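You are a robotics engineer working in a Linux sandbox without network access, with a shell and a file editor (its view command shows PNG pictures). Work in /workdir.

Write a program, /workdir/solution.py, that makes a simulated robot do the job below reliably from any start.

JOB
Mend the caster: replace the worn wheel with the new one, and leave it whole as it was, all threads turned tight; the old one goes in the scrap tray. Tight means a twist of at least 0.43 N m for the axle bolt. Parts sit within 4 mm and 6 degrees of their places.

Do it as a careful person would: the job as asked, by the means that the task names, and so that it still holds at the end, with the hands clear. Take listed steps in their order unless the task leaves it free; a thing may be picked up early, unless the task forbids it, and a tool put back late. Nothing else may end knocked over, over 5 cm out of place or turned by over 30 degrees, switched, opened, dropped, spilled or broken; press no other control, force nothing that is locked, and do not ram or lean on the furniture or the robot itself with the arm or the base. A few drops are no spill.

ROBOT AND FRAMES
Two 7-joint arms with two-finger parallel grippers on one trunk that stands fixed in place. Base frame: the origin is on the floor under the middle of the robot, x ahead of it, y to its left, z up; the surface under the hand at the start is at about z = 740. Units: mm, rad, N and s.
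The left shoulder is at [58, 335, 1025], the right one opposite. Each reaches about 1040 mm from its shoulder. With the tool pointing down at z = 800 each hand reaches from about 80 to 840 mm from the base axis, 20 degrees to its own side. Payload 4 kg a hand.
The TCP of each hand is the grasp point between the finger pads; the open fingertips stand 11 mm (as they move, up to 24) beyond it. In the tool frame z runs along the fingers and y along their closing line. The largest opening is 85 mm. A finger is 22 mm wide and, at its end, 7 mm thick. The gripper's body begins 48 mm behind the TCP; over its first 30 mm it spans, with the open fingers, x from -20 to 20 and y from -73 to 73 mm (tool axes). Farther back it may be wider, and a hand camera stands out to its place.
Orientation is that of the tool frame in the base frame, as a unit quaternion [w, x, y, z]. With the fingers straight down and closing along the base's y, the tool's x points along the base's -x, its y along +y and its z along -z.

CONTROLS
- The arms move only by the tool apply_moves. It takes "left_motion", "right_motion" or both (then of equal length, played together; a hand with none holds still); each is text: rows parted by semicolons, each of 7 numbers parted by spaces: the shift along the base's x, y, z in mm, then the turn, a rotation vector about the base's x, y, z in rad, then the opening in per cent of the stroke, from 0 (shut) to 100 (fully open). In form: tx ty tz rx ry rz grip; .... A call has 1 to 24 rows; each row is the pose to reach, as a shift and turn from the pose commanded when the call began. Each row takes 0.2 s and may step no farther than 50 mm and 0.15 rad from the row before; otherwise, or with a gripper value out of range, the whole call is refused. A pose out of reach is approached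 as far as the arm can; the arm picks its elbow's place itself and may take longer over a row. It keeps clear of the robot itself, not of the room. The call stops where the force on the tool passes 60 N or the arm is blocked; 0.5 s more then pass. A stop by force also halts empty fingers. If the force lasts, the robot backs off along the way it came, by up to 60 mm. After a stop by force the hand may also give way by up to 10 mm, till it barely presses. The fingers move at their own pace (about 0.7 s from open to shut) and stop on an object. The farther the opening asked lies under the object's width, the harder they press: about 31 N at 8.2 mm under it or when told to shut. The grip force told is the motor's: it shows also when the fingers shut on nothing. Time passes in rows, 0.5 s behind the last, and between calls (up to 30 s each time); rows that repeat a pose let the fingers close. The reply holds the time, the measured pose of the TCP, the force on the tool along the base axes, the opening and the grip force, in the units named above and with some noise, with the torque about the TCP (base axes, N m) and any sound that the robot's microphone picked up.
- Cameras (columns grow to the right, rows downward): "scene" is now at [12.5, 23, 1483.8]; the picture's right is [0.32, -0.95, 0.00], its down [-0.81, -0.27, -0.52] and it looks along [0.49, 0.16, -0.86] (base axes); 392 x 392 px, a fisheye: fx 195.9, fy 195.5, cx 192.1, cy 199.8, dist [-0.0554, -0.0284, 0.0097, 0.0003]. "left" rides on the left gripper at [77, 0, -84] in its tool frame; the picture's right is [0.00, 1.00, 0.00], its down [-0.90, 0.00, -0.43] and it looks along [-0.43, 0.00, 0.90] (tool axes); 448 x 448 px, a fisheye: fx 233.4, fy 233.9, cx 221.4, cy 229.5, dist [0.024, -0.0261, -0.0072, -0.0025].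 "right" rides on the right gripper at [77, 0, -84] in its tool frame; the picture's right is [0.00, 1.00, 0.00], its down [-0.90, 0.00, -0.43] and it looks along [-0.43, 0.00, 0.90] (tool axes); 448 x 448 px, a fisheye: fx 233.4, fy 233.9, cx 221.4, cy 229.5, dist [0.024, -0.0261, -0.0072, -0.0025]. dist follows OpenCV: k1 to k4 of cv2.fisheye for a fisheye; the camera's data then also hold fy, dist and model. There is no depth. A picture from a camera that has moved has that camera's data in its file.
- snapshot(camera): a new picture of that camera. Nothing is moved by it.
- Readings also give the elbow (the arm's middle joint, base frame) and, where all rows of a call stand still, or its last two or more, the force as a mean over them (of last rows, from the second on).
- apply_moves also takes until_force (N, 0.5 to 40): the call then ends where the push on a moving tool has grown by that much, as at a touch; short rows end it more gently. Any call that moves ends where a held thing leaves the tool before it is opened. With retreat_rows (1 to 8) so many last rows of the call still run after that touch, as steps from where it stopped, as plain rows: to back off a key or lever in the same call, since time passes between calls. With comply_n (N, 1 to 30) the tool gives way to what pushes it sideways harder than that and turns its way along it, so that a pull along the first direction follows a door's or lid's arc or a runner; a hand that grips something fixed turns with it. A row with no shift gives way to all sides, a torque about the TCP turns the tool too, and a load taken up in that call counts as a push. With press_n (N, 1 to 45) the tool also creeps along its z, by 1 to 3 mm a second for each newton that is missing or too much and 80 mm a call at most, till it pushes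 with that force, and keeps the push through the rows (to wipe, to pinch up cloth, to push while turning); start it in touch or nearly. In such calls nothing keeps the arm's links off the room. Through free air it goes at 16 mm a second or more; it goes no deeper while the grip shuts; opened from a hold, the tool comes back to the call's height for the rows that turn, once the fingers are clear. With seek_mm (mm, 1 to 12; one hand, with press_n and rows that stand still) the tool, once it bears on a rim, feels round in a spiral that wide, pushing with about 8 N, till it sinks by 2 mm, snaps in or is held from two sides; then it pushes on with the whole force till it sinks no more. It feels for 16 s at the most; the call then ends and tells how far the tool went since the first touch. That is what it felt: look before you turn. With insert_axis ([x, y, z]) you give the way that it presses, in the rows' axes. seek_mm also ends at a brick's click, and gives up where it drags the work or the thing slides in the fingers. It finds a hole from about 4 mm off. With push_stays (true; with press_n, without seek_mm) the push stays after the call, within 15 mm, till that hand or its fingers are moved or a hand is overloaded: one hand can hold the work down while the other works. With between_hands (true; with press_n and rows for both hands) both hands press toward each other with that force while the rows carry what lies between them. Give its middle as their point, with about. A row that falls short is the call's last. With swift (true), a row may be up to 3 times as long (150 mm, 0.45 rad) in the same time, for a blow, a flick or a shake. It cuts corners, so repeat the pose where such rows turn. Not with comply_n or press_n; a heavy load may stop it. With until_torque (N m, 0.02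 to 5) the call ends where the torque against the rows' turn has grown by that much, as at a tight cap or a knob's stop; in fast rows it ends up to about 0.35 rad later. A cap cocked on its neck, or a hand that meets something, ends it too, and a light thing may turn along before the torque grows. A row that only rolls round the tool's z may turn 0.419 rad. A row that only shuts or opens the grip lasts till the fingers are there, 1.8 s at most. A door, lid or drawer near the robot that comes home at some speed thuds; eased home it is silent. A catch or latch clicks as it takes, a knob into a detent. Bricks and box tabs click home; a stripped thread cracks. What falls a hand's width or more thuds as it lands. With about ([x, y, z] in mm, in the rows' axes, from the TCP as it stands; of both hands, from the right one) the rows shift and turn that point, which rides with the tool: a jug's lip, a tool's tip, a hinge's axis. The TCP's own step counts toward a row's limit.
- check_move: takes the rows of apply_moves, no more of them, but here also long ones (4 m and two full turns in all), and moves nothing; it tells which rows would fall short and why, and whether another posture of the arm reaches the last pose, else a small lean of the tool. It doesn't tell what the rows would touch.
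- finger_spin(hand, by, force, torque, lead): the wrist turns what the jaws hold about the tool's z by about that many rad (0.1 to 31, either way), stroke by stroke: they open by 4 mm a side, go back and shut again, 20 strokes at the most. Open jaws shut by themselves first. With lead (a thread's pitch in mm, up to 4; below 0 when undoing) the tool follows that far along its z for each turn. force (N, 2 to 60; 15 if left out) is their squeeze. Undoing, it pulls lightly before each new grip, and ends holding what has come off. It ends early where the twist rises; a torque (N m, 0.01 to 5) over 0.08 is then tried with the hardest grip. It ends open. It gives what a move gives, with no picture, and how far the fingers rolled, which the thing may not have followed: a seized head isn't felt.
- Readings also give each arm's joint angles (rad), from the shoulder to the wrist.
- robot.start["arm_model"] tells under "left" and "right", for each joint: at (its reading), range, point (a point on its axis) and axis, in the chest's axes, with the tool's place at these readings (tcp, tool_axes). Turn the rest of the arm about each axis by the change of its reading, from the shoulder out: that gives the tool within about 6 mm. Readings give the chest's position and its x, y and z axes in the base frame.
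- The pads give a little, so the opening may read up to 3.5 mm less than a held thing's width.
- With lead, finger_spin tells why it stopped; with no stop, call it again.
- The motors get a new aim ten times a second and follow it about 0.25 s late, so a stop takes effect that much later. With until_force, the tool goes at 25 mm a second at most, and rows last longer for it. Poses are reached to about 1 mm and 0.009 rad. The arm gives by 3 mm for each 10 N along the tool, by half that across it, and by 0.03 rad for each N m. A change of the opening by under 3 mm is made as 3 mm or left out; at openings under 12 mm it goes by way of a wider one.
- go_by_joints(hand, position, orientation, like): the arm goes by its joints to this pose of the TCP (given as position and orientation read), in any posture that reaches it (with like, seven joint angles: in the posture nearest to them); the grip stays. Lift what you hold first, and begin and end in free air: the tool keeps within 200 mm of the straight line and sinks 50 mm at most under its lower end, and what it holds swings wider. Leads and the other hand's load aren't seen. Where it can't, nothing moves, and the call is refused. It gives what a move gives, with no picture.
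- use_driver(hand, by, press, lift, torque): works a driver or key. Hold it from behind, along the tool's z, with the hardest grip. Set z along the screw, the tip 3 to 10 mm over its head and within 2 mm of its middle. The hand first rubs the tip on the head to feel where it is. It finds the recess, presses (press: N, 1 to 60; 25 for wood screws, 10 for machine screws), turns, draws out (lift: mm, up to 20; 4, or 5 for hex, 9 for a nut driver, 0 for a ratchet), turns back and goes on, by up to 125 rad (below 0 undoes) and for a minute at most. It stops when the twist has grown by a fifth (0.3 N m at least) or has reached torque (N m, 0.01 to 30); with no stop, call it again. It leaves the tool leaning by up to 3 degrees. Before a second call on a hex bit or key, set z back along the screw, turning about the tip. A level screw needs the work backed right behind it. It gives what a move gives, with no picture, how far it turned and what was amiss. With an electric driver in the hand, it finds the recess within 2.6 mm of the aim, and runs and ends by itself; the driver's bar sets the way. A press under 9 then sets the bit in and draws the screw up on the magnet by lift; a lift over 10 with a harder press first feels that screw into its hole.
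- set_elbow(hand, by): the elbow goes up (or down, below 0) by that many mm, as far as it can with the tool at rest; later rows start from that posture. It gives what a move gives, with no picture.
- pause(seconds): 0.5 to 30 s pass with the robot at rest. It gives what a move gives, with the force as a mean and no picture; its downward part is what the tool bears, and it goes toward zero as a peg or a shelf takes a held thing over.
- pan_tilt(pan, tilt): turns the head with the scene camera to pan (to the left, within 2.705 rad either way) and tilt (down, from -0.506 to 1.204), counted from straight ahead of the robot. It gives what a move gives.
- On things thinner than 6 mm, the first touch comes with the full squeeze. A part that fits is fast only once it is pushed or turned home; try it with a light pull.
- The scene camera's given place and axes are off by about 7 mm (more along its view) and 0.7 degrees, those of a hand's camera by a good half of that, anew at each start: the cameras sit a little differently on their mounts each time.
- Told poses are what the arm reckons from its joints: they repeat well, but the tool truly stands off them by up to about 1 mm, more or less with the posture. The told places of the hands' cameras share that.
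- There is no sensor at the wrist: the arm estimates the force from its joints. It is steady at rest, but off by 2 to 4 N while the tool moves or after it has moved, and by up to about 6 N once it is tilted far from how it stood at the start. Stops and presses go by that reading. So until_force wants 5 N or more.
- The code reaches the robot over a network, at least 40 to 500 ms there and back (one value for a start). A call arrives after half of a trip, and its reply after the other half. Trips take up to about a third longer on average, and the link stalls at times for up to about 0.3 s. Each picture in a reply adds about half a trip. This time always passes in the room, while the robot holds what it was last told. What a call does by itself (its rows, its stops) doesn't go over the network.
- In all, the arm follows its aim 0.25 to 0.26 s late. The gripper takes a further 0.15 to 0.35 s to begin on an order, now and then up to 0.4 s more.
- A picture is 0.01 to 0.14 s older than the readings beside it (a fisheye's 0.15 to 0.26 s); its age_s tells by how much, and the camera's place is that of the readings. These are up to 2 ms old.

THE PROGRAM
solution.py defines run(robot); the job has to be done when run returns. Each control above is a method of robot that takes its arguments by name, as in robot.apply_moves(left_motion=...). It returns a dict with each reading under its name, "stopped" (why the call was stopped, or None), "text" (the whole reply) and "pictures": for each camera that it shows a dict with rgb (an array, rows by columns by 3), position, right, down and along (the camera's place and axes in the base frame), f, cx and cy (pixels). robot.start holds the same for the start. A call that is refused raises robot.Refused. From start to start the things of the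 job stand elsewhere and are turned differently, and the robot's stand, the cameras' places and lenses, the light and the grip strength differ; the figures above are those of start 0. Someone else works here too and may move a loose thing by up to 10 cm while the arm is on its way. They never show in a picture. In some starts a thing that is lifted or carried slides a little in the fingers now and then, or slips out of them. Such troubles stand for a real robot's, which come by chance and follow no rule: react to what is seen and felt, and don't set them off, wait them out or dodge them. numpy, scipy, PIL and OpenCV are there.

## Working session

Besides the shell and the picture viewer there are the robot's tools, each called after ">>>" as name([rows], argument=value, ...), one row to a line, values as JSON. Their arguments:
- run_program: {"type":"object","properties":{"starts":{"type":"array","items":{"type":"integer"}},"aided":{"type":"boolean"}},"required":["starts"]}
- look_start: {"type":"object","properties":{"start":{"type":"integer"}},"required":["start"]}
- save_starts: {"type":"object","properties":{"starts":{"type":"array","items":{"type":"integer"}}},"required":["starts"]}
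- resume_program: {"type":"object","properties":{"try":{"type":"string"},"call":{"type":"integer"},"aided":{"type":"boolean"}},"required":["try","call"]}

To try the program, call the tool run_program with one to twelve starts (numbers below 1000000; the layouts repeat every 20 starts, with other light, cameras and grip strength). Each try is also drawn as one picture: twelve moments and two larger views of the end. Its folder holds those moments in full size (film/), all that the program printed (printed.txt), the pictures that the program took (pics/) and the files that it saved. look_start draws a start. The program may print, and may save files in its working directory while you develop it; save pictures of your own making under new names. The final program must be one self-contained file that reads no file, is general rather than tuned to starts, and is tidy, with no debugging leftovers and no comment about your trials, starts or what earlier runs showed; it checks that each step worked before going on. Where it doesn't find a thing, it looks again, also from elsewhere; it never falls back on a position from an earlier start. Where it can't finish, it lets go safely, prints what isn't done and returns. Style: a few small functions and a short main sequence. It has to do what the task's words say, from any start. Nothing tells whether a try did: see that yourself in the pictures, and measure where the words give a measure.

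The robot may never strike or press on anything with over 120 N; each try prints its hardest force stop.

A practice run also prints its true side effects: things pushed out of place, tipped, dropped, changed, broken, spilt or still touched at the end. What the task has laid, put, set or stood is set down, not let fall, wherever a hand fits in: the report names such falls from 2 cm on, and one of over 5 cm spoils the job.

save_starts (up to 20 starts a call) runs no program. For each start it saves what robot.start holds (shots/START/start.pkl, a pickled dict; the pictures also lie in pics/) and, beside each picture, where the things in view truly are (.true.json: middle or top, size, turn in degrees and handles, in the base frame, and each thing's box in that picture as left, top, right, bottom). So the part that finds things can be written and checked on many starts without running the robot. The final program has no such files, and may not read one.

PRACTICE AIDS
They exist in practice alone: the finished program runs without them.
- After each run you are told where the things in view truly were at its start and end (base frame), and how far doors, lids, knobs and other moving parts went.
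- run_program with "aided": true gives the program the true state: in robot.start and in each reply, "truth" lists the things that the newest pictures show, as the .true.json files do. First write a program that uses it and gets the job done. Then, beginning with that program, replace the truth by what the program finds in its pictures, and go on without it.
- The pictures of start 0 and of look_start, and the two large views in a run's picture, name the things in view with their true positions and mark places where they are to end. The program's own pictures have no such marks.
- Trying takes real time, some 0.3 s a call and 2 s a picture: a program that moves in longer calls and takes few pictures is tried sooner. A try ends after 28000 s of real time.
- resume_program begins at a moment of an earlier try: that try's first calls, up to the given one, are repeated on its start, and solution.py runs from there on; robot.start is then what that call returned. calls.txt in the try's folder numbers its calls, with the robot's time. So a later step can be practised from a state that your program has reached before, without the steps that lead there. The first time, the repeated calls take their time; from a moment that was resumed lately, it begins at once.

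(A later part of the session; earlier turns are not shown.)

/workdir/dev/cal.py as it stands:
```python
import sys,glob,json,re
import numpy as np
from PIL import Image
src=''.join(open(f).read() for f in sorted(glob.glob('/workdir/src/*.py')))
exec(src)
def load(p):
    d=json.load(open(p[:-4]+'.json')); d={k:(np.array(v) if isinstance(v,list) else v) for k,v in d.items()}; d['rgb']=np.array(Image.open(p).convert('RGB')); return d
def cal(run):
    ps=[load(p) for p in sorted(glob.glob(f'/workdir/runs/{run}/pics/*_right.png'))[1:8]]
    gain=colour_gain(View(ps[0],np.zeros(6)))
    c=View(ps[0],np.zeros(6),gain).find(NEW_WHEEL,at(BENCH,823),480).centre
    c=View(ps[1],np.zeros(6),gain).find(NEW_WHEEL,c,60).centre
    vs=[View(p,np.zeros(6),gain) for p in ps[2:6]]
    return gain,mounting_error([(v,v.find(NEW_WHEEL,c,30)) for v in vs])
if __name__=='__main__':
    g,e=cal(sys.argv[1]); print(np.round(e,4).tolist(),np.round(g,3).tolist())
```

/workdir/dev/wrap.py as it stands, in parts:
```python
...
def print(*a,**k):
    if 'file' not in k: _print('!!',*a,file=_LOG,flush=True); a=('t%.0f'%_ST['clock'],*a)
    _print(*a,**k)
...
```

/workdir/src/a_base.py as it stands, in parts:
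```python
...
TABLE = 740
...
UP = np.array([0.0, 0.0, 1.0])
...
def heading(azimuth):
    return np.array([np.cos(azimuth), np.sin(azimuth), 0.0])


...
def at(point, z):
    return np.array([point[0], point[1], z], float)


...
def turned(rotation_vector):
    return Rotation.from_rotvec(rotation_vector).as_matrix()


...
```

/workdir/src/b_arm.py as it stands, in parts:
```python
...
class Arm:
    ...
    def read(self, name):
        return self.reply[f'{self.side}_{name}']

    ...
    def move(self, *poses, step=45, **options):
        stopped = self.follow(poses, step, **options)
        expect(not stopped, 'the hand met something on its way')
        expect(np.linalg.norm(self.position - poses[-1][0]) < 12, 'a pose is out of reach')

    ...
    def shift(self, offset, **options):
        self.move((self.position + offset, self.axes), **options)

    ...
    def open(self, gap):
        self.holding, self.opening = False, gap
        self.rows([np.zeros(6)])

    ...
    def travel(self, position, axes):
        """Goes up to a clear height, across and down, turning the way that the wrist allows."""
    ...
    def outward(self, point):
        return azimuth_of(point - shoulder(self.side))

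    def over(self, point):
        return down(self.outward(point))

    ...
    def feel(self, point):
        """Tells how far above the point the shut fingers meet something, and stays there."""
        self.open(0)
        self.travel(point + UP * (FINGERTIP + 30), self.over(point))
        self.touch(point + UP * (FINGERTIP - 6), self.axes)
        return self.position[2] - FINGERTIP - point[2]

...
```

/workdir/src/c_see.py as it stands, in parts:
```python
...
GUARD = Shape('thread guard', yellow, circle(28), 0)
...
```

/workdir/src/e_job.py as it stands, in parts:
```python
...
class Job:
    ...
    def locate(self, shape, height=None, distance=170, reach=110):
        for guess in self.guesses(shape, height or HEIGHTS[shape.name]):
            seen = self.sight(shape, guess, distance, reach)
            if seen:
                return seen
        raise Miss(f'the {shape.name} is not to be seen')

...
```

```bash
cd /workdir && cat src/a_base.py src/b_arm.py
```

```text
"""Replaces the worn wheel of a caster.

The right hand does all work from above and all the looking. The wheels are too wide for
the jaws, so they are carried by the rim in a level grip, by whichever arm has room for it.
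"""
from collections import namedtuple
from contextlib import suppress
from itertools import product

import cv2
import numpy as np
from scipy.ndimage import gaussian_filter1d
from scipy.optimize import least_squares
from scipy.spatial.transform import Rotation

# Heights in the base frame and sizes of the parts, in mm.
TABLE = 740
TRAY_FLOOR, TRAY_RIM = TABLE + 4, TABLE + 40
BLOCK_TOP, KEY_TOP = TABLE + 50, TABLE + 120
STAND_WHEEL, FORK_WHEEL = TABLE + 69, TABLE + 86
FORK_TOP, COVER_TOP = TABLE + 114, TABLE + 132
HALF_WHEEL, DISC_RADIUS = 14, 38.4
KEY_LENGTH, BOLT_LENGTH, BOLT_HEAD, PITCH = 112, 70, 8, 1.25
FINGERTIP, WRIST = 22.5, 309.5
BENCH, BENCH_EDGE = np.array([500.0, -80.0, TABLE]), 220
CAMERA = np.array([77.0, 0.0, -84.0])
UP = np.array([0.0, 0.0, 1.0])


class Miss(Exception):
    """A step did not have the effect that it should have."""


class GiveUp(Exception):
    """A step has missed too often."""


def expect(condition, message):
    if not condition:
        raise Miss(message)


# ---------------------------------------------------------------- geometry

def unit(v):
    return v / np.linalg.norm(v)


def heading(azimuth):
    return np.array([np.cos(azimuth), np.sin(azimuth), 0.0])


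def azimuth_of(v):
    return np.arctan2(v[1], v[0])


def wrap(angle):
    return (angle + np.pi) % (2 * np.pi) - np.pi


def at(point, z):
    return np.array([point[0], point[1], z], float)


def apart(a, b):
    return np.hypot(a[0] - b[0], a[1] - b[1])


def cross(a, b):
    return np.array([a[1] * b[2] - a[2] * b[1], a[2] * b[0] - a[0] * b[2], a[0] * b[1] - a[1] * b[0]])


def turned(rotation_vector):
    return Rotation.from_rotvec(rotation_vector).as_matrix()


def step_between(start, end):
    """The shift and the turn that lead from one pose to another."""
    return np.r_[end[0] - start[0], Rotation.from_matrix(end[1] @ start[1].T).as_rotvec()]


def frame(z, x):
    z = unit(z)
    x = unit(x - z * (x @ z))
    return np.array([x, cross(z, x), z]).T


def down(azimuth):
    """Fingers straight down, the camera standing out toward the azimuth."""
    return frame(-UP, heading(azimuth))


def nearest_half_turn(azimuth, wish):
    return wish + wrap(2 * (azimuth - wish)) / 2


def shoulder(side):
    return np.array([60.0, 330.0 if side == 'left' else -330.0, 1025.0])


def euler_zyz(m):
    return np.arctan2(m[1, 2], m[0, 2]), np.arccos(np.clip(m[2, 2], -1, 1)), np.arctan2(m[2, 1], -m[2, 0])


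def posture(side, position, axes):
    """Joint angles, elbow and wrist for a tool pose, with the elbow at its highest."""
    upper, fore = 420.8, 314.4
    wrist = position - WRIST * axes[:, 2]
    line = unit(wrist - shoulder(side))
    span = np.clip(np.linalg.norm(wrist - shoulder(side)), 120, upper + fore - 0.1)
    along = (upper ** 2 - fore ** 2 + span ** 2) / (2 * span)
    arm = along * line + np.sqrt(upper ** 2 - along ** 2) * unit(UP - line * line[2])
    forearm = span * line - arm
    a1, a2, a3 = euler_zyz(frame(arm, forearm))
    a5, a6, a7 = euler_zyz(frame(forearm, -arm).T @ axes * [-1, -1, 1])
    s = 1 if side == 'left' else -1
    joints = np.array([-s * a1, a2, s * a3, np.arccos(unit(arm) @ unit(forearm)), s * a5, a6, s * a7])
    return joints, shoulder(side) + arm, wrist


# ---------------------------------------------------------------- moving

class Arm:
    """One arm, with its newest readings."""

    def __init__(self, robot, side):
        self.robot, self.side, self.reply = robot, side, robot.start
        self.opening = self.read('finger_gap')
        self.holding = False
        self.camera_error, self.camera_gain = np.zeros(6), np.ones(3)

    def read(self, name):
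        return self.reply[f'{self.side}_{name}']

    @property
    def position(self):
        return np.array(self.read('position'), float)

    @property
    def axes(self):
        return Rotation.from_quat(np.roll(self.read('orientation'), -1)).as_matrix()

    def motion(self, steps):
        grip = min(100.0, self.opening / 0.85)
        return {f'{self.side}_motion': '; '.join(' '.join(f'{v:.4f}' for v in (*step, grip)) for step in steps)}

    def rows(self, steps, **options):
        """Plays rows of shift and turn; tells whether the call was stopped."""
        self.reply = self.robot.apply_moves(**self.motion(steps), **options)
        if self.holding:
            self.holding = self.read('finger_gap') > 4 and 'left the tool' not in (self.reply['stopped'] or '')
            expect(self.holding, 'it slipped out of the fingers')
        return bool(self.reply['stopped'])

    def can_follow(self, poses):
        steps = [step_between((self.position, self.axes), pose) for pose in poses]
        return 'fall short' not in self.robot.check_move(**self.motion(steps))['text']

    def follow(self, poses, step=45, **options):
        """Goes through the poses in straight lines; tells whether it was stopped on the way."""
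        path = [(self.position, self.axes)]
        for pose in poses:
            (start, start_axes), (shift, turn) = path[-1], np.split(step_between(path[-1], pose), 2)
            count = int(max(np.linalg.norm(shift) / step, np.linalg.norm(turn) / 0.14)) + 1
            path += [(start + shift * t, turned(turn * t) @ start_axes) for t in np.arange(1, count + 1) / count]
        for first in range(0, len(path) - 1, 24):
            if self.rows([step_between(path[first], pose) for pose in path[first + 1:first + 25]], **options):
                return True
        return False

    def move(self, *poses, step=45, **options):
        stopped = self.follow(poses, step, **options)
        expect(not stopped, 'the hand met something on its way')
        expect(np.linalg.norm(self.position - poses[-1][0]) < 12, 'a pose is out of reach')

    def settle(self, position, axes):
        """Takes out what is left of the error in the pose."""
        for _ in range(2):
            if np.linalg.norm(self.position - position) > 0.8:
                self.move((position, axes))

    def shift(self, offset, **options):
        self.move((self.position + offset, self.axes), **options)

    def touch(self, position, axes, force=5, step=4):
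        """Goes slowly toward the position; tells whether it met something."""
        return self.follow([(position, axes)], step, until_force=force)

    def roll(self, angle, step=0.4, **options):
        """Turns about the vertical, the fingers pointing down."""
        turns = np.linspace(0, angle, int(abs(angle) / step) + 2)[1:]
        return self.rows([(0, 0, 0, 0, 0, turn) for turn in turns], **options)

    def open(self, gap):
        self.holding, self.opening = False, gap
        self.rows([np.zeros(6)])

    def grasp(self, width, name):
        self.open(0)
        self.holding = abs(self.read('finger_gap') - width) < 4
        expect(self.holding, f'the fingers did not get hold of the {name}')

    def overreach(self, position):
        """How much too far out the position lies for a hand that points down."""
        wrist = position + UP * WRIST - shoulder(self.side)
        return max(np.hypot(*wrist[:2]) - np.sqrt(720 ** 2 - wrist[2] ** 2), 0)

    def within_reach(self, position):
        return position - heading(self.outward(position)) * self.overreach(position)

    def upright(self, position):
        """The fingers down, but tilted outward as far as it takes to reach the position."""
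        return self.over(position) @ turned([0, self.overreach(position) / WRIST, 0])

    def travel(self, position, axes):
        """Goes up to a clear height, across and down, turning the way that the wrist allows."""
        height = max(TABLE + (222 if self.holding else 185), position[2])
        start = self.within_reach(at(self.position, max(self.position[2], height)))
        end = self.within_reach(at(position, height))
        middle = (start + end) / 2
        twists = [wrap(azimuth_of(a[:, 0]) - self.outward(p)) for p, a in ((start, self.axes), (end, axes))]
        halfway = [(middle, down(self.outward(middle) + np.mean(twists)))] if max(np.abs(twists)) > 1 else []
        self.move((start, self.axes), *halfway, (end, axes), (position, axes))

    def go_by_joints(self, position, axes):
        """Goes to a pose in free air, ending with the elbow up; tells whether the arm found a way there."""
        try:
            self.reply = self.robot.go_by_joints(
                hand=self.side, position=position.tolist(),
                orientation=np.roll(Rotation.from_matrix(axes).as_quat(), 1).tolist(),
                like=posture(self.side, position, axes)[0].tolist())
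        except self.robot.Refused:
            return False
        return True

    def swing(self, position, axes):
        """Goes to a pose in free air by the joints, else in a straight line."""
        if not self.go_by_joints(position, axes):
            expect(self.can_follow([(position, axes)]), 'the arm finds no way to a pose')
            self.move((position, axes))
            self.reply = self.robot.set_elbow(hand=self.side, by=300)
        expect(np.linalg.norm(self.position - position) < 12, 'a pose is out of reach')

    def outward(self, point):
        return azimuth_of(point - shoulder(self.side))

    def over(self, point):
        return down(self.outward(point))

    def park(self):
        position = shoulder(self.side) * [1, 1.42, 1] + [320, 0, 150]
        self.swing(position, self.over(position))

    def look(self, point, distance, azimuth=None):
        """Takes a picture from straight above the point, or from as near to that as the arm reaches."""
        axes = self.over(point) if azimuth is None else down(azimuth)
        self.travel(self.within_reach(point + UP * distance - axes @ CAMERA), axes)
        self.reply = self.robot.pause(seconds=0.5)
        picture = self.robot.snapshot(camera=self.side)['pictures'][self.side]
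        return View(picture, self.camera_error, self.camera_gain)

    def feel(self, point):
        """Tells how far above the point the shut fingers meet something, and stays there."""
        self.open(0)
        self.travel(point + UP * (FINGERTIP + 30), self.over(point))
        self.touch(point + UP * (FINGERTIP - 6), self.axes)
        return self.position[2] - FINGERTIP - point[2]

    def pick(self, position, axes, width, name):
        """Grips a thing from above."""
        self.open(width + 18)
        self.travel(position - 35 * axes[:, 2], axes)
        self.settle(position - 35 * axes[:, 2], axes)
        self.touch(position, axes, 8)
        expect(np.linalg.norm(self.position - position) < 4, f'the fingers do not get down to the {name}')
        self.grasp(width, name)

    def draw_out(self, offset):
        """Draws the held thing gently out of its seat."""
        start, axes = self.position, self.axes
        if self.touch(start + offset, axes, 10):
            self.touch(start, axes)
            self.release()
            raise Miss('it sticks in its seat')

    def peck(self, rim, axes, way, depth, dabs=100):
        """Sinks the held shaft along the way into a hole; rim is the tool's place when the tip is at its mouth.

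        Where the tip meets the rim instead, it dabs lightly at the spots of a spiral till it finds no hold.
        """
        self.settle(rim - 14 * way, axes)
        level = -np.inf
        for step in np.diff([0.55 * r * heading(3.55 * r) for r in np.sqrt(range(dabs))], axis=0):
            if self.position @ way > level + 1.3:
                self.touch(self.position + ((rim - self.position) @ way + depth + 2) * way, axes, step=2)
                level, step = self.position @ way, step + 2.2 * way
            if level > rim @ way + min(depth / 2, 14):
                return self.release()
            dab = [(*(share * step - lift * way), 0, 0, 0) for share, lift in ((0, 5), (1, 5), (1, 2), (1, 0))]
            expect(not self.rows(dab), 'it catches on the rim of its hole')
        raise Miss('it does not go into its hole')

    def gauge(self, spot, axes, length):
        """Rests the held shaft on the spot and tells how far its tip is from the TCP; it may have slid."""
        self.travel(spot - (length + 22) * axes[:, 2], axes)
        expect(self.touch(spot - (length - 38) * axes[:, 2], axes), 'the tip of the shaft met nothing')
        return (spot - self.position) @ axes[:, 2]

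    def spin(self, by, lead, calls=4):
        """Runs a bolt with the fingers till it is snug, or till it comes off and is lifted out.

        While it rises, the hand goes down again between calls, so that the head ends deep between the pads.
        """
        start = self.position
        for _ in range(calls):
            self.reply = self.robot.finger_spin(hand=self.side, by=by, lead=lead, force=20)
            self.holding = 'still held' in (self.reply['stopped'] or '')
            self.opening = 0 if self.holding else self.read('finger_gap')
            if self.reply['stopped']:
                break
            if by < 0:
                self.touch(start - UP, self.axes, step=2)
        try:
            if self.holding:
                self.draw_out(UP * 75)
            else:
                self.release()
        finally:
            self.roll(-self.read('joint angles')[6])

    def release(self):
        self.open(self.read('finger_gap') + 16)
        self.shift(-40 * self.axes[:, 2])

    def back_off(self):
        """Gets clear of the work after a miss. Only what is rightly held stays in the fingers."""
        upright = self.axes[2, 2] < -0.9
        if not self.holding and self.opening == 0:
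            self.open(self.read('finger_gap') + 16)
        if self.position[2] < TABLE + 240 and (upright or not self.holding):
            self.follow([(self.position - 40 * self.axes[:, 2], self.axes)], step=20)
        if not upright and not self.holding:
            self.follow([(at(self.position, TABLE + 240), self.axes)])
            self.park()

    def let_go(self):
        """Sets down what it holds, a level hand tilted so as to get low enough, and gets clear."""
        with suppress(Miss, self.robot.Refused):
            if self.holding:
                fingers = self.axes[:, 2]
                self.move((at(self.position, TABLE + 220), frame(fingers - UP * 0.8, self.axes[:, 0])))
                self.touch(at(self.position, TABLE), self.axes)
                self.open(85)
        with suppress(Miss, self.robot.Refused):
            self.back_off()
```

View /workdir/runs/098_start4019/film.png

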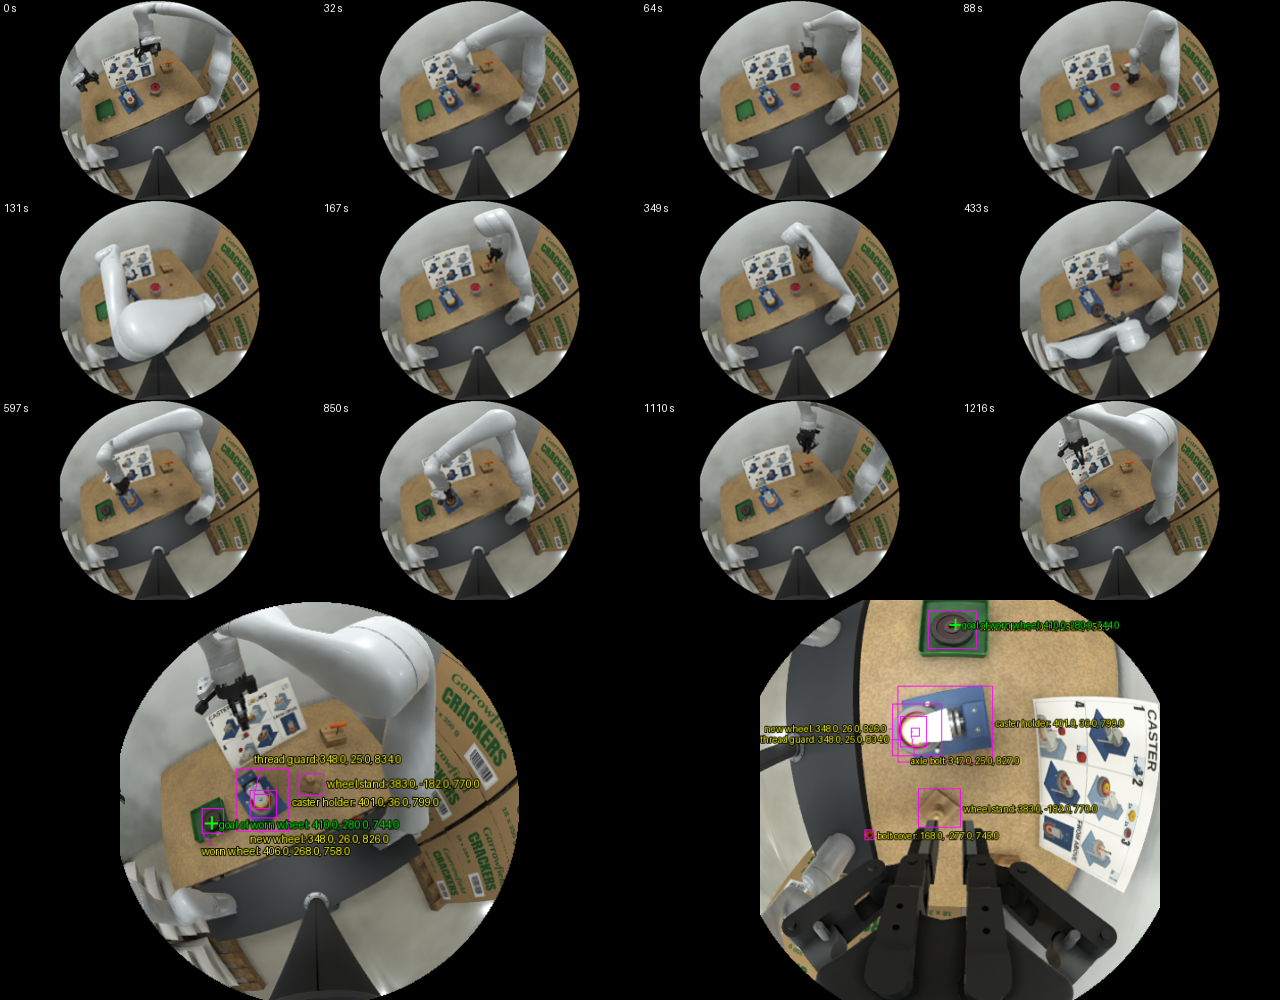

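View /workdir/runs/098_start4017/film.png

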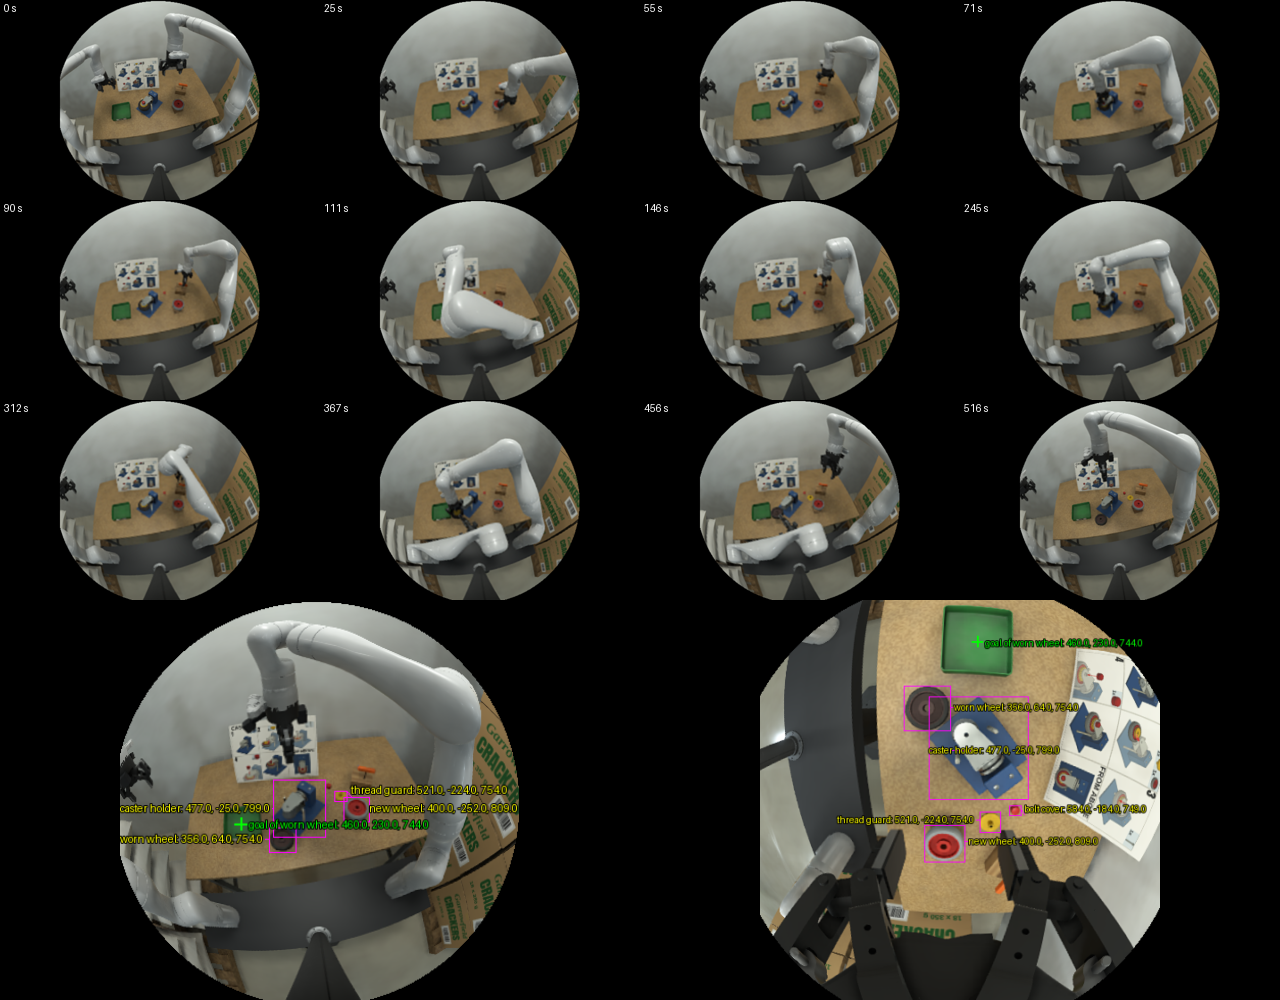

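```bash
cd /workdir && ls runs | wc -l && for d in runs/*; do f=$d/printed.txt; [ -f $f ] || continue; n=$(wc -l < $d/calls.txt); s=$(grep -i -h "slipped" $f | sed 's/: it slipped out of the fingers//' | tr '\n' ' '); [ -n "$s" ] && echo "$(basename $d) calls=$n  $s $(grep -c 'Not done' $f)"; done; echo; for d in runs/*; do [ -f $d/calls.txt ] && [ $(wc -l < $d/calls.txt) -gt 300 ] && echo $d; done | wc -l
```

```text
232
035_start1 calls=497  t819 return_key  0
050_start1 calls=264  t293 park_bolt  1
054_start0 calls=219  t430 move_guard  1
054_start1 calls=193  t294 park_bolt  1
054_start13 calls=345  t768 tighten_bolt  0
054_start19 calls=343  t815 return_key  0
055_start0 calls=428  t735 return_key  1
056_start0 calls=402  t824 pick_fallen  0
068_start200 calls=268  t430 fit_new_wheel  1
068_start410 calls=387  t748 tighten_bolt  1
075_start410 calls=556  t860 tighten_bolt  0
077_start1013 calls=347  lay_cover_down park_bolt scrap_worn_wheel  1
077_start1020 calls=517  return_key  0
078_start2005 calls=353  t532 put_bolt_in  0
078_start2009 calls=833  t75 lay_cover_down t125 return_key  1
081_start3005 calls=431  t86 lay_cover_down  1
086_start1013 calls=454  t890 take_cover  0
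091_start4006 calls=269  fit_new_wheel  1
095_start4000 calls=362      expect(self.holding, 'it slipped out of the fingers') <run_path>.Miss  0
098_start4017 calls=222  move_guard  1
098_start4019 calls=443  put_cover_on  1

124
```

```bash
cd /workdir && cat src/c_see.py src/d_rim.py
```

```text
# ---------------------------------------------------------------- seeing

Shape = namedtuple('Shape', 'name colour outline period least_match least_share', defaults=[0.45, 0.62])
Sighting = namedtuple('Sighting', 'centre yaw growth match share')


def circle(radius, spread=np.pi, count=72):
    """Points and normals of a circle, or of its part within the spread about the x axis."""
    return np.array([(radius * heading(a), heading(a)) for a in np.linspace(-spread, spread, count)])


def edge(start, end, count=20):
    """Points and normals of a straight edge with the inside on its left."""
    start, end = at(start, 0), at(end, 0)
    return np.array([(point, cross(unit(end - start), UP)) for point in np.linspace(start, end, count)])


def rectangle(length, width, x=0, y=0):
    corners = np.array([(1, -1), (1, 1), (-1, 1), (-1, -1), (1, -1)]) * (length / 2, width / 2) + (x, y)
    return np.concatenate([edge(a + (b - a) * 0.12, b + (a - b) * 0.12) for a, b in zip(corners, corners[1:])])


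def tee(head, shaft):
    """A lying key or bolt with its shaft along x, from the length and width of its parts."""
    return np.r_[rectangle(*head, -head[0] / 2)[20:], rectangle(*shaft, shaft[0] / 2)[np.r_[:40, 60:80]]]


def tint(low, high, saturation):
    """A shade that passes one half where a hue between low and high (degrees) is that saturated."""
    def shade(hsv):
        off = abs((hsv[..., 0] - (low + high) / 2 + 180) % 360 - 180) - (high - low) / 2
        return np.clip(0.5 + np.minimum(-off / 8, (hsv[..., 1] - saturation) * 4), 0, 1) * (hsv[..., 2] > 25)
    return shade


def steel(hsv):
    return np.clip(np.minimum(1.3 - hsv[..., 1] / 0.3, hsv[..., 2] / 100 - 0.6), 0, 1)


def dark(hsv):
    return np.clip(1.5 - hsv[..., 2] / 85, 0, 1)


def pale(hsv):
    return np.clip(1.6 - hsv[..., 1] / 0.2, 0, 1)


def drab(hsv):
    return np.clip(2.2 - hsv[..., 1] * hsv[..., 2] / 30, 0, 1)


def orange_or_dark(hsv):
    return np.maximum(orange(hsv), dark(hsv))


red, orange, yellow = tint(-25, 12, 0.25), tint(8, 28, 0.48), tint(41, 75, 0.3)
wood, green = tint(18, 50, 0.15), tint(90, 170, 0.2)
WOOD, TURN = np.array([185, 158, 117]), 2 * np.pi
LEG_OUTLINE = np.r_[circle(22.3, 1.45, 40), edge((0, 22.4), (-56, 28.8)), edge((-56, -28.8), (0, -22.4))]
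TIP_OUTLINE = np.r_[circle(3.5, 1.5, 14), edge((0, 3.5), (-16, 3.9)), edge((-16, -3.9), (0, -3.5))]
LEG = Shape('caster', steel, LEG_OUTLINE, TURN)
COVER = Shape('bolt cover', red, circle(12.3), 0, 0.62)
COVER_ON_SIDE = Shape('bolt cover', red, rectangle(18, 24.6), TURN / 2)
GUARD = Shape('thread guard', yellow, circle(28), 0)
NEW_WHEEL = Shape('new wheel', red, circle(DISC_RADIUS), 0)
KEY = Shape('hex key', orange, rectangle(80, 18), TURN / 2)
BOLT = Shape('axle bolt', steel, circle(6.5), 0)
BOLT_TIP = Shape('tip of the bolt', pale, TIP_OUTLINE - [(1.2, 0, 0), (0, 0, 0)], TURN, 0.65)
BOLT_HOLE = Shape('hole for the bolt', dark, rectangle(9.5, 9.5), TURN / 4)
EMPTY_BLOCK = Shape('tool block', dark, np.r_[rectangle(8.3, 8.3), rectangle(9.5, 9.5, -35, 50)], TURN)
TRAY = Shape('scrap tray', green, rectangle(170, 150), TURN / 2)
SCRAP = Shape('worn wheel', lambda hsv: 1 - green(hsv), circle(49), 0, 0.3)
FALLEN_KEY = Shape('fallen key', orange_or_dark, tee((18, 80), (94, 6)), TURN)
FALLEN_BOLT = Shape('fallen bolt', drab, tee((8, 12), (62, 7)), TURN, 0.6)


class View:
    """A picture and its camera, whose mounting error (shift, turn) and colour cast are taken out."""

    def __init__(self, picture, error, gain=1.0):
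        told = np.array([picture['right'], picture['down'], picture['along']]).T
        self.position = picture['position'] + told @ error[:3]
        self.axes = told @ turned(error[3:])
        self.picture, self.rgb = picture, np.float32(picture['rgb'] * gain)

    def colours(self, points):
        """Hue, saturation and value at a two-dimensional array of points."""
        local = (points - self.position) @ self.axes
        radius = np.hypot(local[..., 0], local[..., 1]) + 1e-9
        angle = np.arctan2(radius, local[..., 2])
        scale = np.where(angle < 1.3, angle * np.polyval([*self.picture['dist'][::-1], 1], angle ** 2), 9) / radius
        u = self.picture['cx'] + self.picture['f'] * scale * local[..., 0]
        v = self.picture['cy'] + self.picture['fy'] * scale * local[..., 1]
        rgb = cv2.remap(self.rgb, np.float32(u), np.float32(v), cv2.INTER_LINEAR)
        return cv2.cvtColor(rgb, cv2.COLOR_RGB2HSV)

    def plan(self, centre, cells, step):
        """The points of a level grid around the centre, and their colours."""
        x, y = np.mgrid[-cells:cells + 1, -cells:cells + 1] * step
        points = centre + np.dstack([x, y, 0 * x])
        return points, self.colours(points)

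    def hollow(self, centre):
        """Whether the cover shows its open end, which is much darker in the middle than near the edge."""
        rings = centre + np.array([circle(radius)[:, 0] for radius in (3, 9.5)])
        middle, rim = np.median(self.colours(rings)[..., 2], axis=1)
        return middle < 0.8 * rim

    def even_out(self):
        """Takes out shadows and all else but thin things that lie on wood."""
        ground = np.float32(cv2.medianBlur(np.uint8(self.rgb.clip(1, 255)), 25))
        on_wood = wood(cv2.cvtColor(ground, cv2.COLOR_RGB2HSV))[..., None] > 0.5
        self.rgb = np.float32(np.where(on_wood, self.rgb / ground, 1) * WOOD)

    def find(self, shape, near, half):
        """The best match for the shape in a level square around the point."""
        if shape.colour is drab:
            self.even_out()
        size = np.linalg.norm(shape.outline[:, 0], axis=1).max() + 4
        step = 1 if half < 150 else 2
        rim = int(size / step)
        points, hsv = self.plan(near, int(half / step) + rim, step)
        shade, best = np.float32(shape.colour(hsv)), (-1, near, 0)
        for yaw in np.arange(0, shape.period + 0.01, 3 / size):
            template = np.zeros((2 * rim + 1, 2 * rim + 1), np.float32)
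            for side in (-1, 1):
                spots = (shape.outline[:, 0] + 2.5 * side * shape.outline[:, 1]) @ turned(UP * yaw).T
                np.add.at(template, tuple(np.int32(np.round(spots.T[:2] / step)) + rim), -side / len(spots))
            _, match, _, (j, i) = cv2.minMaxLoc(cv2.matchTemplate(shade, template, cv2.TM_CCORR))
            if match > best[0]:
                best = match, points[i + rim, j + rim], yaw
        return self.fit(shape, *best)

    def fit(self, shape, match, centre, yaw):
        """Lays the outline onto the edges of its colour, and tells the share of it that fits."""
        growth = 0.0
        for width in (3.5, 2.0, 2.0):
            spokes, normals = (shape.outline[:, i] @ turned(UP * yaw).T for i in range(2))
            offsets = growth + np.arange(-width - 1, width + 1, 0.1)
            shade = shape.colour(self.colours((centre + spokes)[:, None] + offsets[:, None] * normals[:, None]))
            fall = -gaussian_filter1d(shade, 6, axis=1, order=1)[:, 10:-10]
            found, clear = offsets[10 + fall.argmax(1)], fall.max(1) > 0.012
            model = np.c_[normals[:, :2], np.cross(spokes, normals)[:, 2] / 30, np.ones(len(found))]
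            change = least_squares(lambda x: np.r_[(model @ x - found)[clear], 0.1 * x], np.zeros(4),
                                   loss='soft_l1', f_scale=0.2).x
            centre, yaw, growth = centre + at(change, 0), yaw + change[2] / 30, change[3]
        return Sighting(centre, yaw, growth, match, np.mean(clear & (abs(model @ change - found) < 1)))


def colour_gain(view):
    """Factors for red, green and blue that give the bench its usual colour."""
    hsv = view.plan(BENCH, 60, 4)[1]
    usual = np.median(hsv[wood(hsv) > 0.5], axis=0).reshape(1, 1, 3)
    return WOOD / cv2.cvtColor(usual, cv2.COLOR_HSV2RGB).ravel()


def mounting_error(sightings):
    """The camera's error that makes views of the new wheel from several sides agree."""
    def misfit(x):
        radii = []
        for view, seen in sightings:
            true = View(view.picture, x[:6])
            rim = seen.centre + circle(DISC_RADIUS + seen.growth)[::9, 0]
            rays = (rim - view.position) @ view.axes @ true.axes.T
            points = true.position + rays * (seen.centre[2] - true.position[2]) / rays[:, 2:]
            radii += [apart(point, x[6:]) - DISC_RADIUS for point in points]
        return np.r_[radii, x[:3] / 15, x[3:6] * 40]

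    result = least_squares(misfit, np.r_[np.zeros(6), sightings[0][1].centre[:2]], x_scale='jac')
    expect(abs(result.fun[:-6]).max() < 1.5, 'the views of the new wheel do not agree')
    return result.x[:6]


# ---------------------------------------------------------------- carrying a wheel by its rim

# The hand as balls (x, y, z, radius in the tool frame), and how far the joints turn.
PAIRS = [(0, 22, -5, 11), (0, 34, -35, 14), (0, 50, -60, 18), (0, 50, -85, 18), (60, 27, -168, 22)]
HAND = np.array([(x, sign * y, z, r) for sign in (-1, 1) for x, y, z, r in PAIRS]
                + [(0, 0, -z, 46) for z in range(110, 290, 35)]
                + [(0, 0, -310, 55), (80, 0, -88, 24), (62, 0, -120, 18)])
JOINT_RANGE = np.array([9, 2.2, 9, 2.53, 3.05, 2.04, 3.05])


def rim_pose(station, azimuth, flip):
    """The tool's pose for a wheel's centre, the hand's pitch and its distance from the grip."""
    centre, pitch, back = station
    axes = frame(-heading(azimuth) * np.cos(pitch) - UP * np.sin(pitch), flip * cross(UP, heading(azimuth)))
    return centre - (56 + back) * axes[:, 2], axes


def strain(side, pose, obstacles):
    """Grows steeply as the arm nears its limits or the hand an upright cylinder (x, y, radius, top)."""
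    joints, _, wrist = posture(side, *pose)
    span = np.linalg.norm(wrist - shoulder(side))
    balls = (pose[0] + HAND[:, :3] @ pose[1].T)[:, None]
    beside = np.linalg.norm(balls[..., :2] - obstacles[:, :2], axis=2) - obstacles[:, 2]
    above = balls[..., 2] - obstacles[:, 3]
    gaps = (np.hypot(beside.clip(0), above.clip(0)) - HAND[:, 3:]).min(0)
    margins = np.r_[gaps, 100 * (JOINT_RANGE - abs(joints)), 725 - span]
    return np.exp(-margins.clip(-200) / 12).sum() + 20 * any(abs(joints) > JOINT_RANGE)


class Carry:
    """The easiest way for an arm to take a wheel through some stations, over a middle one, and on through others."""

    def __init__(self, arm, first, last, obstacles, failed):
        middle = [tuple(a + (b - a) * t for a, b in zip(first[-1], last[0])) for t in (1 / 3, 2 / 3)]
        azimuths = np.radians(np.arange(70, 311, 5))
        i, j = np.indices((len(azimuths), len(azimuths)))
        self.arm, self.cost = arm, np.inf
        for flip in (-1, 1):
            start, one, two, end = (
                np.array([sum(strain(arm.side, rim_pose(s, a, flip), obstacles) for s in group) for a in azimuths])
                for group in (first, middle[:1], middle[1:], last))
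            start += sum(4 * (abs(azimuths - plan.start) < 0.4) for plan in failed if plan.arm is arm)
            costs = start[i] + one[(2 * i + j + 1) // 3] + two[(i + 2 * j + 1) // 3] + end[j] + 0.002 * abs(i - j)
            if costs.min() < self.cost:
                self.cost, self.flip = costs.min(), flip
                self.start, self.end = azimuths[i.flat[costs.argmin()]], azimuths[j.flat[costs.argmin()]]
        self.first = [rim_pose(s, self.start, self.flip) for s in first]
        self.middle = [rim_pose(s, a, self.flip) for s, a in zip(middle, np.linspace(self.start, self.end, 4)[1:])]
        self.last = [rim_pose(s, self.end, self.flip) for s in last]

    def take(self, name):
        """Comes down in front of the wheel and grips its rim."""
        above, before, grip = self.first[:3]
        self.arm.open(46)
        self.arm.swing(*above)
        expect(self.arm.can_follow(self.first + self.middle + self.last), f'the way for the {name} is out of reach')
        self.arm.move(before, step=30)
        self.arm.settle(*before)
        expect(not self.arm.touch(*grip, 8), f'the fingers met something before the {name}')
        self.arm.grasp(2 * HALF_WHEEL - 1, name)

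    def droops(self):
        """A wheel that rolls down between the pads forces them apart."""
        return self.arm.read('finger_gap') > 2 * HALF_WHEEL - 1.1
```

```bash
cd /workdir && cat dev/mkx.py ex2.sh dev/wrap.py dev/ed.py; tail -30 dev/x9.py; tail -8 runs/098_start4017/calls.txt | cut -c1-150; ls dev; ls *.md notes* 2>/dev/null
```

```text
import sys; sys.path.insert(0,'/workdir/dev')
from cal import *
run,out,body=sys.argv[1],sys.argv[2],open(sys.argv[3]).read()
g,e=cal(run); p=sorted(glob.glob(f'/workdir/runs/{run}/pics/*_right.png'))[1]
v=View(load(p),e,g); pl={s.name:v.find(s,at(BENCH,HEIGHTS[s.name]),480).centre.round(1).tolist() for s in (LEG,NEW_WHEEL,KEY,TRAY)}
l=open('/workdir/dev/x5.py').read(); l=l[:l.index('def run')]
open(out,'w').write(l+f'''def run(robot):
    job = Job(robot); hand = job.hand
    hand.camera_error = np.array({np.round(e,5).tolist()}); hand.camera_gain = np.array({np.round(g,3).tolist()})
    job.overview = View(_load({p!r}), np.zeros(6), hand.camera_gain)
    job.places.update({{k: np.array(v) for k, v in {pl}.items()}})
'''+body)
cd /workdir; cat src/*.py $1 dev/wrap.py > solution.py


# ---- development log
import traceback as _tb
_LOG=open('log.txt','w'); _T={}; _ST={'clock':0,'n':0}
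def _l(*a): print(*a,file=_LOG,flush=True)
def _f(v,n=1): return '['+' '.join('%.*f'%(n,x) for x in v)+']'
class _Robot:
    def __init__(s,r): s.r=r; s.start=r.start; s.Refused=r.Refused
    def __getattr__(s,name):
        def call(**k):
            try: x=getattr(s.r,name)(**k)
            except s.Refused as e: _l('  REFUSED',name,str(e)[:300],k if name=='go_by_joints' else ''); raise
            _ST['clock']=x.get('clock',_ST['clock']); _ST['n']+=1
            if name=='snapshot':
                for t in x.get('truth',[]):
                    if 'centre' in t: _T[t['name']]=t
                _l('  #%d snap'%_ST['n'],'; '.join('%s %s y%.0f t%.0f'%(t['name'][-9:],_f(t['centre'],0),t['yaw'],t['tilt']) for t in x.get('truth',[]) if 'centre' in t and t['name'] not in('leaflet','wheel stand','scrap tray')))
            elif name=='check_move': _l('  #%d check %s'%(_ST['n'],x['text'][:150]))
            elif name!='pause':
                h=k.get('hand') or ('left' if 'left_motion' in k else 'right')
                o={a:b for a,b in k.items() if a not in('left_motion','right_motion','hand','position','orientation','like')}
                _l('  #%d %.0f %s %s %s F%s tz%.2f gap%.1f q7 %.2f %s %s'%(_ST['n'],x['clock'],h[0],name if name!='apply_moves' else '',_f(x[h+'_position']),_f(x[h+'_contact_force'],0),x[h+'_ft_torque'][2],x[h+'_finger_gap'],x[h+'_joint angles'][6],o or '',(x['stopped'] or '')[:90]),
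                   ' '.join('%s=%s'%(a,b) for a,b in x.items() if 'sound' in a or 'heard' in a))
            return x
        return call
_attempt=Job.attempt
def _att(self,step,*a):
    _l('== %s %.0f'%(step.__name__,_ST['clock'])); return _attempt(self,step,*a)
Job.attempt=_att
_find=View.find
def _fi(self,shape,*a,**k):
    s=_find(self,shape,*a,**k); _l('    see %s %s y%.0f g%.1f m%.2f s%.2f'%(shape.name,_f(s.centre),np.degrees(s.yaw),s.growth,s.match,s.share)); return s
View.find=_fi
_print=print
def print(*a,**k):
    if 'file' not in k: _print('!!',*a,file=_LOG,flush=True); a=('t%.0f'%_ST['clock'],*a)
    _print(*a,**k)
_run=run
def run(robot):
    try: _run(_Robot(robot))
    except Exception: print(_tb.format_exc()[-500:])
    print('end')
def sub(f,a,b):
    t=open(f).read(); assert t.count(a)==1,(f,a,t.count(a)); open(f,'w').write(t.replace(a,b))
def between(f,a,b,new):
    t=open(f).read(); i=t.index(a); j=t.index(b,i); open(f,'w').write(t[:i]+new+t[j:])
A,B,C,D,J=['/workdir/src/'+x for x in('a_base.py','b_arm.py','c_see.py','d_rim.py','e_job.py')]
def _load(p):
    import json
    from PIL import Image
    d=json.load(open(p[:-4]+'.json')); d={k:(np.array(v) if isinstance(v,list) else v) for k,v in d.items()}; d['rgb']=np.array(Image.open(p).convert('RGB')); return d
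def run(robot):
    job = Job(robot); hand = job.hand
    hand.camera_error = np.array([-3.12484, 0.69668, -0.8897, 0.00279, 0.00049, 0.00031]); hand.camera_gain = np.array([1.026, 1.003, 0.995])
    job.overview = View(_load('/workdir/runs/091_start4001/pics/007_right.png'), np.zeros(6), hand.camera_gain)
    job.places.update({k: np.array(v) for k, v in {'caster': [360.6, 15.1, 854.0], 'new wheel': [484.4, -183.9, 823.0], 'hex key': [473.9, -327.4, 860.0], 'scrap tray': [459.8, 279.4, 780.0]}.items()})
    job.places[COVER.name] = np.array([337., -157, 740]); job.places[BOLT_HOLE.name] = np.array([534., -322, 790]); job.between_holes = np.array([60., 11.6, 0])
    for dx, tilt, dz in ((0, 0.07, 10), (6, -0.1, 2), (-5, 0.15, 6), (0, -0.07, 10), (0, 0, -4)):
        top = job.sight_bolt(job.places[BOLT_HOLE.name])
        axes = hand.over(top) @ turned([0, tilt, 0])
        grip = top - UP * 4 - axes @ (dx, 0, dz + 4)
        hand.open(31); hand.travel(grip + UP * 35, axes); hand.touch(grip, axes); hand.grasp(13, 'bolt'); hand.draw_out(UP * 46)
        n = _ST['n']; job.attempt(job.put_bolt_in); a = _ST['n'] - n
        top = job.feel_bolt()
        n = _ST['n']; job.attempt(job.park_bolt)
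        print(dx, tilt, dz, 'calls', a, _ST['n'] - n, 'top', top[2].round(1))
215 492.7 s snapshot
216 494.7 s apply_moves
217 500.1 s apply_moves
218 503.7 s apply_moves
219 505.4 s apply_moves
220 506.8 s apply_moves
221 508.4 s apply_moves
222 515.6 s go_by_joints
bl.sh
cal.py
cam.py
cl.py
cv.sh
e1.py
e2.py
e3.py
e4.py
e5.py
e6.py
e7.py
ed.py
env.py
exlib.py
fb.py
feas.py
fk.py
kin.py
lg.py
lg.sh
lib0.py
mkx.py
mont.py
p.py
pic.py
plan.py
slip.py
snap.py
su.py
sum.py
t1.py
tip.py
wrap.py
x1.py
x2.py
x3.py
x4.py
x5.py
x6.py
x7.py
x8.py
x9.py
```

```bash
cd /workdir && for r in 054_start0 068_start200 077_start1013 091_start4006; do ls runs/$r | tr '\n' ' '; echo; done; python - <<'E'
from PIL import Image
rs=['054_start0','068_start200','077_start1013','091_start4006']
im=Image.new('RGB',(1280,800))
for i,r in enumerate(rs):
    f=Image.open(f'runs/{r}/film.png'); im.paste(f.crop((640,600,1280,1000)) if i%1==0 else f,((i%2)*640,(i//2)*400))
im.save('/tmp/m.png')
E
```

```text
calls.txt film film.png log.txt pics printed.txt solution.py 
calls.txt film film.png log.txt pics printed.txt solution.py 
calls.txt film film.png pics printed.txt solution.py 
calls.txt film film.png pics printed.txt solution.py 
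```

View /tmp/m.png

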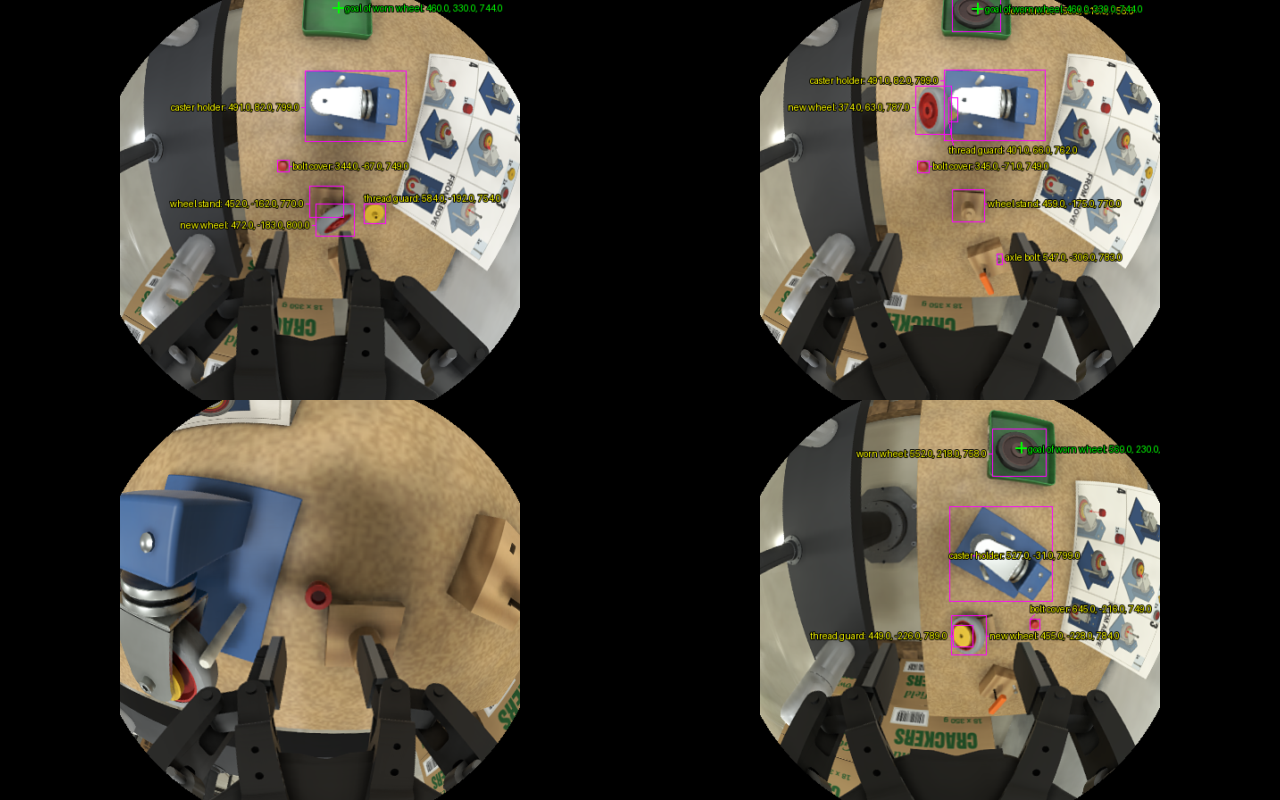

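```bash
cd /workdir && sed -n 160,200p runs/098_start4017/calls.txt | tr '\n' ';' | sed 's/apply_moves/m/g; s/ s / /g'; echo; sed -n 1,8p dev/x9.py | cut -c1-200; cat dev/snap.py; cat > /tmp/b.py <<'E'
    job.front = heading(np.radians(132))
    hand.open(85)
    g = job.locate(GUARD, TABLE + 8, 220)
    print(g)
    c = at(g.centre, TABLE)
    axes = hand.over(c) @ turned([0, 0.9, 0])
    hand.travel(c + UP * 75 - axes[:, 2] * 20, axes); robot.pause(seconds=0.5); robot.snapshot(camera='right')
    axes = hand.over(c) @ turned([0, -0.6, 0])
    hand.travel(c + UP * 55 - heading(hand.outward(c)) * -60, axes); robot.pause(seconds=0.5); robot.snapshot(camera='right')
    print('stem top', hand.feel(c + UP * 28) + 28)
    print('cap top', hand.feel(c + UP * 6 + 24 * heading(hand.outward(c) + 1.57)) + 6)
    hand.open(40); hand.travel(c + UP * 45, hand.over(c)); hand.move((c + UP * 34, hand.over(c))); hand.open(0); print('stem', hand.read('finger_gap'))
    hand.open(40); hand.shift(UP * 100)
E
python dev/mkx.py 098_start4017 dev/x9.py /tmp/b.py && sh ex2.sh dev/x9.py
```

```text
160 402.8 pause;161 403.0 snapshot;162 405.2 m;163 406.4 pause;164 406.6 snapshot;165 410.5 m;166 411.7 pause;167 411.8 snapshot;168 414.5 m;169 415.6 pause;170 415.8 snapshot;171 420.0 m;172 421.2 pause;173 421.4 snapshot;174 425.4 m;175 426.5 pause;176 426.7 snapshot;177 432.9 m;178 434.1 pause;179 434.2 snapshot;180 436.4 m;181 437.6 pause;182 437.8 snapshot;183 440.9 m;184 442.1 pause;185 442.3 snapshot;186 445.1 m;187 446.2 pause;188 446.4 snapshot;189 450.1 m;190 451.3 pause;191 451.5 snapshot;192 455.3 m;193 456.5 pause;194 456.6 snapshot;195 462.0 m;196 463.2 pause;197 463.4 snapshot;198 465.8 m;199 467.0 pause;200 467.1 snapshot;
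def _load(p):
    import json
    from PIL import Image
    d=json.load(open(p[:-4]+'.json')); d={k:(np.array(v) if isinstance(v,list) else v) for k,v in d.items()}; d['rgb']=np.array(Image.open(p).convert('RGB')); return d
def run(robot):
    job = Job(robot); hand = job.hand
    hand.camera_error = np.array([-3.12484, 0.69668, -0.8897, 0.00279, 0.00049, 0.00031]); hand.camera_gain = np.array([1.026, 1.003, 0.995])
    job.overview = View(_load('/workdir/runs/091_start4001/pics/007_right.png'), np.zeros(6), hand.camera_gain)
import sys,glob,re
import numpy as np
from PIL import Image
# snap.py x0 y0 x1 y1 scale run:call ...
x0,y0,x1,y1,s=map(float,sys.argv[1:6]); ims=[]
for a in sys.argv[6:]:
    run,n=a.split(':'); calls=[l.split()[0] for l in open(f'/workdir/runs/{run}/calls.txt') if 'snapshot' in l]
    ps=sorted(p for p in glob.glob(f'/workdir/runs/{run}/pics/*_right.png') if '/000_' not in p)
    im=Image.open(ps[calls.index(n)-len(calls)]).convert('RGB').crop((x0,y0,x1,y1)); ims.append(np.array(im.resize((int(im.width*s),int(im.height*s)),Image.LANCZOS)))
w=min(len(ims),3)
while len(ims)%w: ims.append(0*ims[0])
Image.fromarray(np.vstack([np.hstack(ims[i:i+w]) for i in range(0,len(ims),w)])).save('/tmp/m.png')
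```

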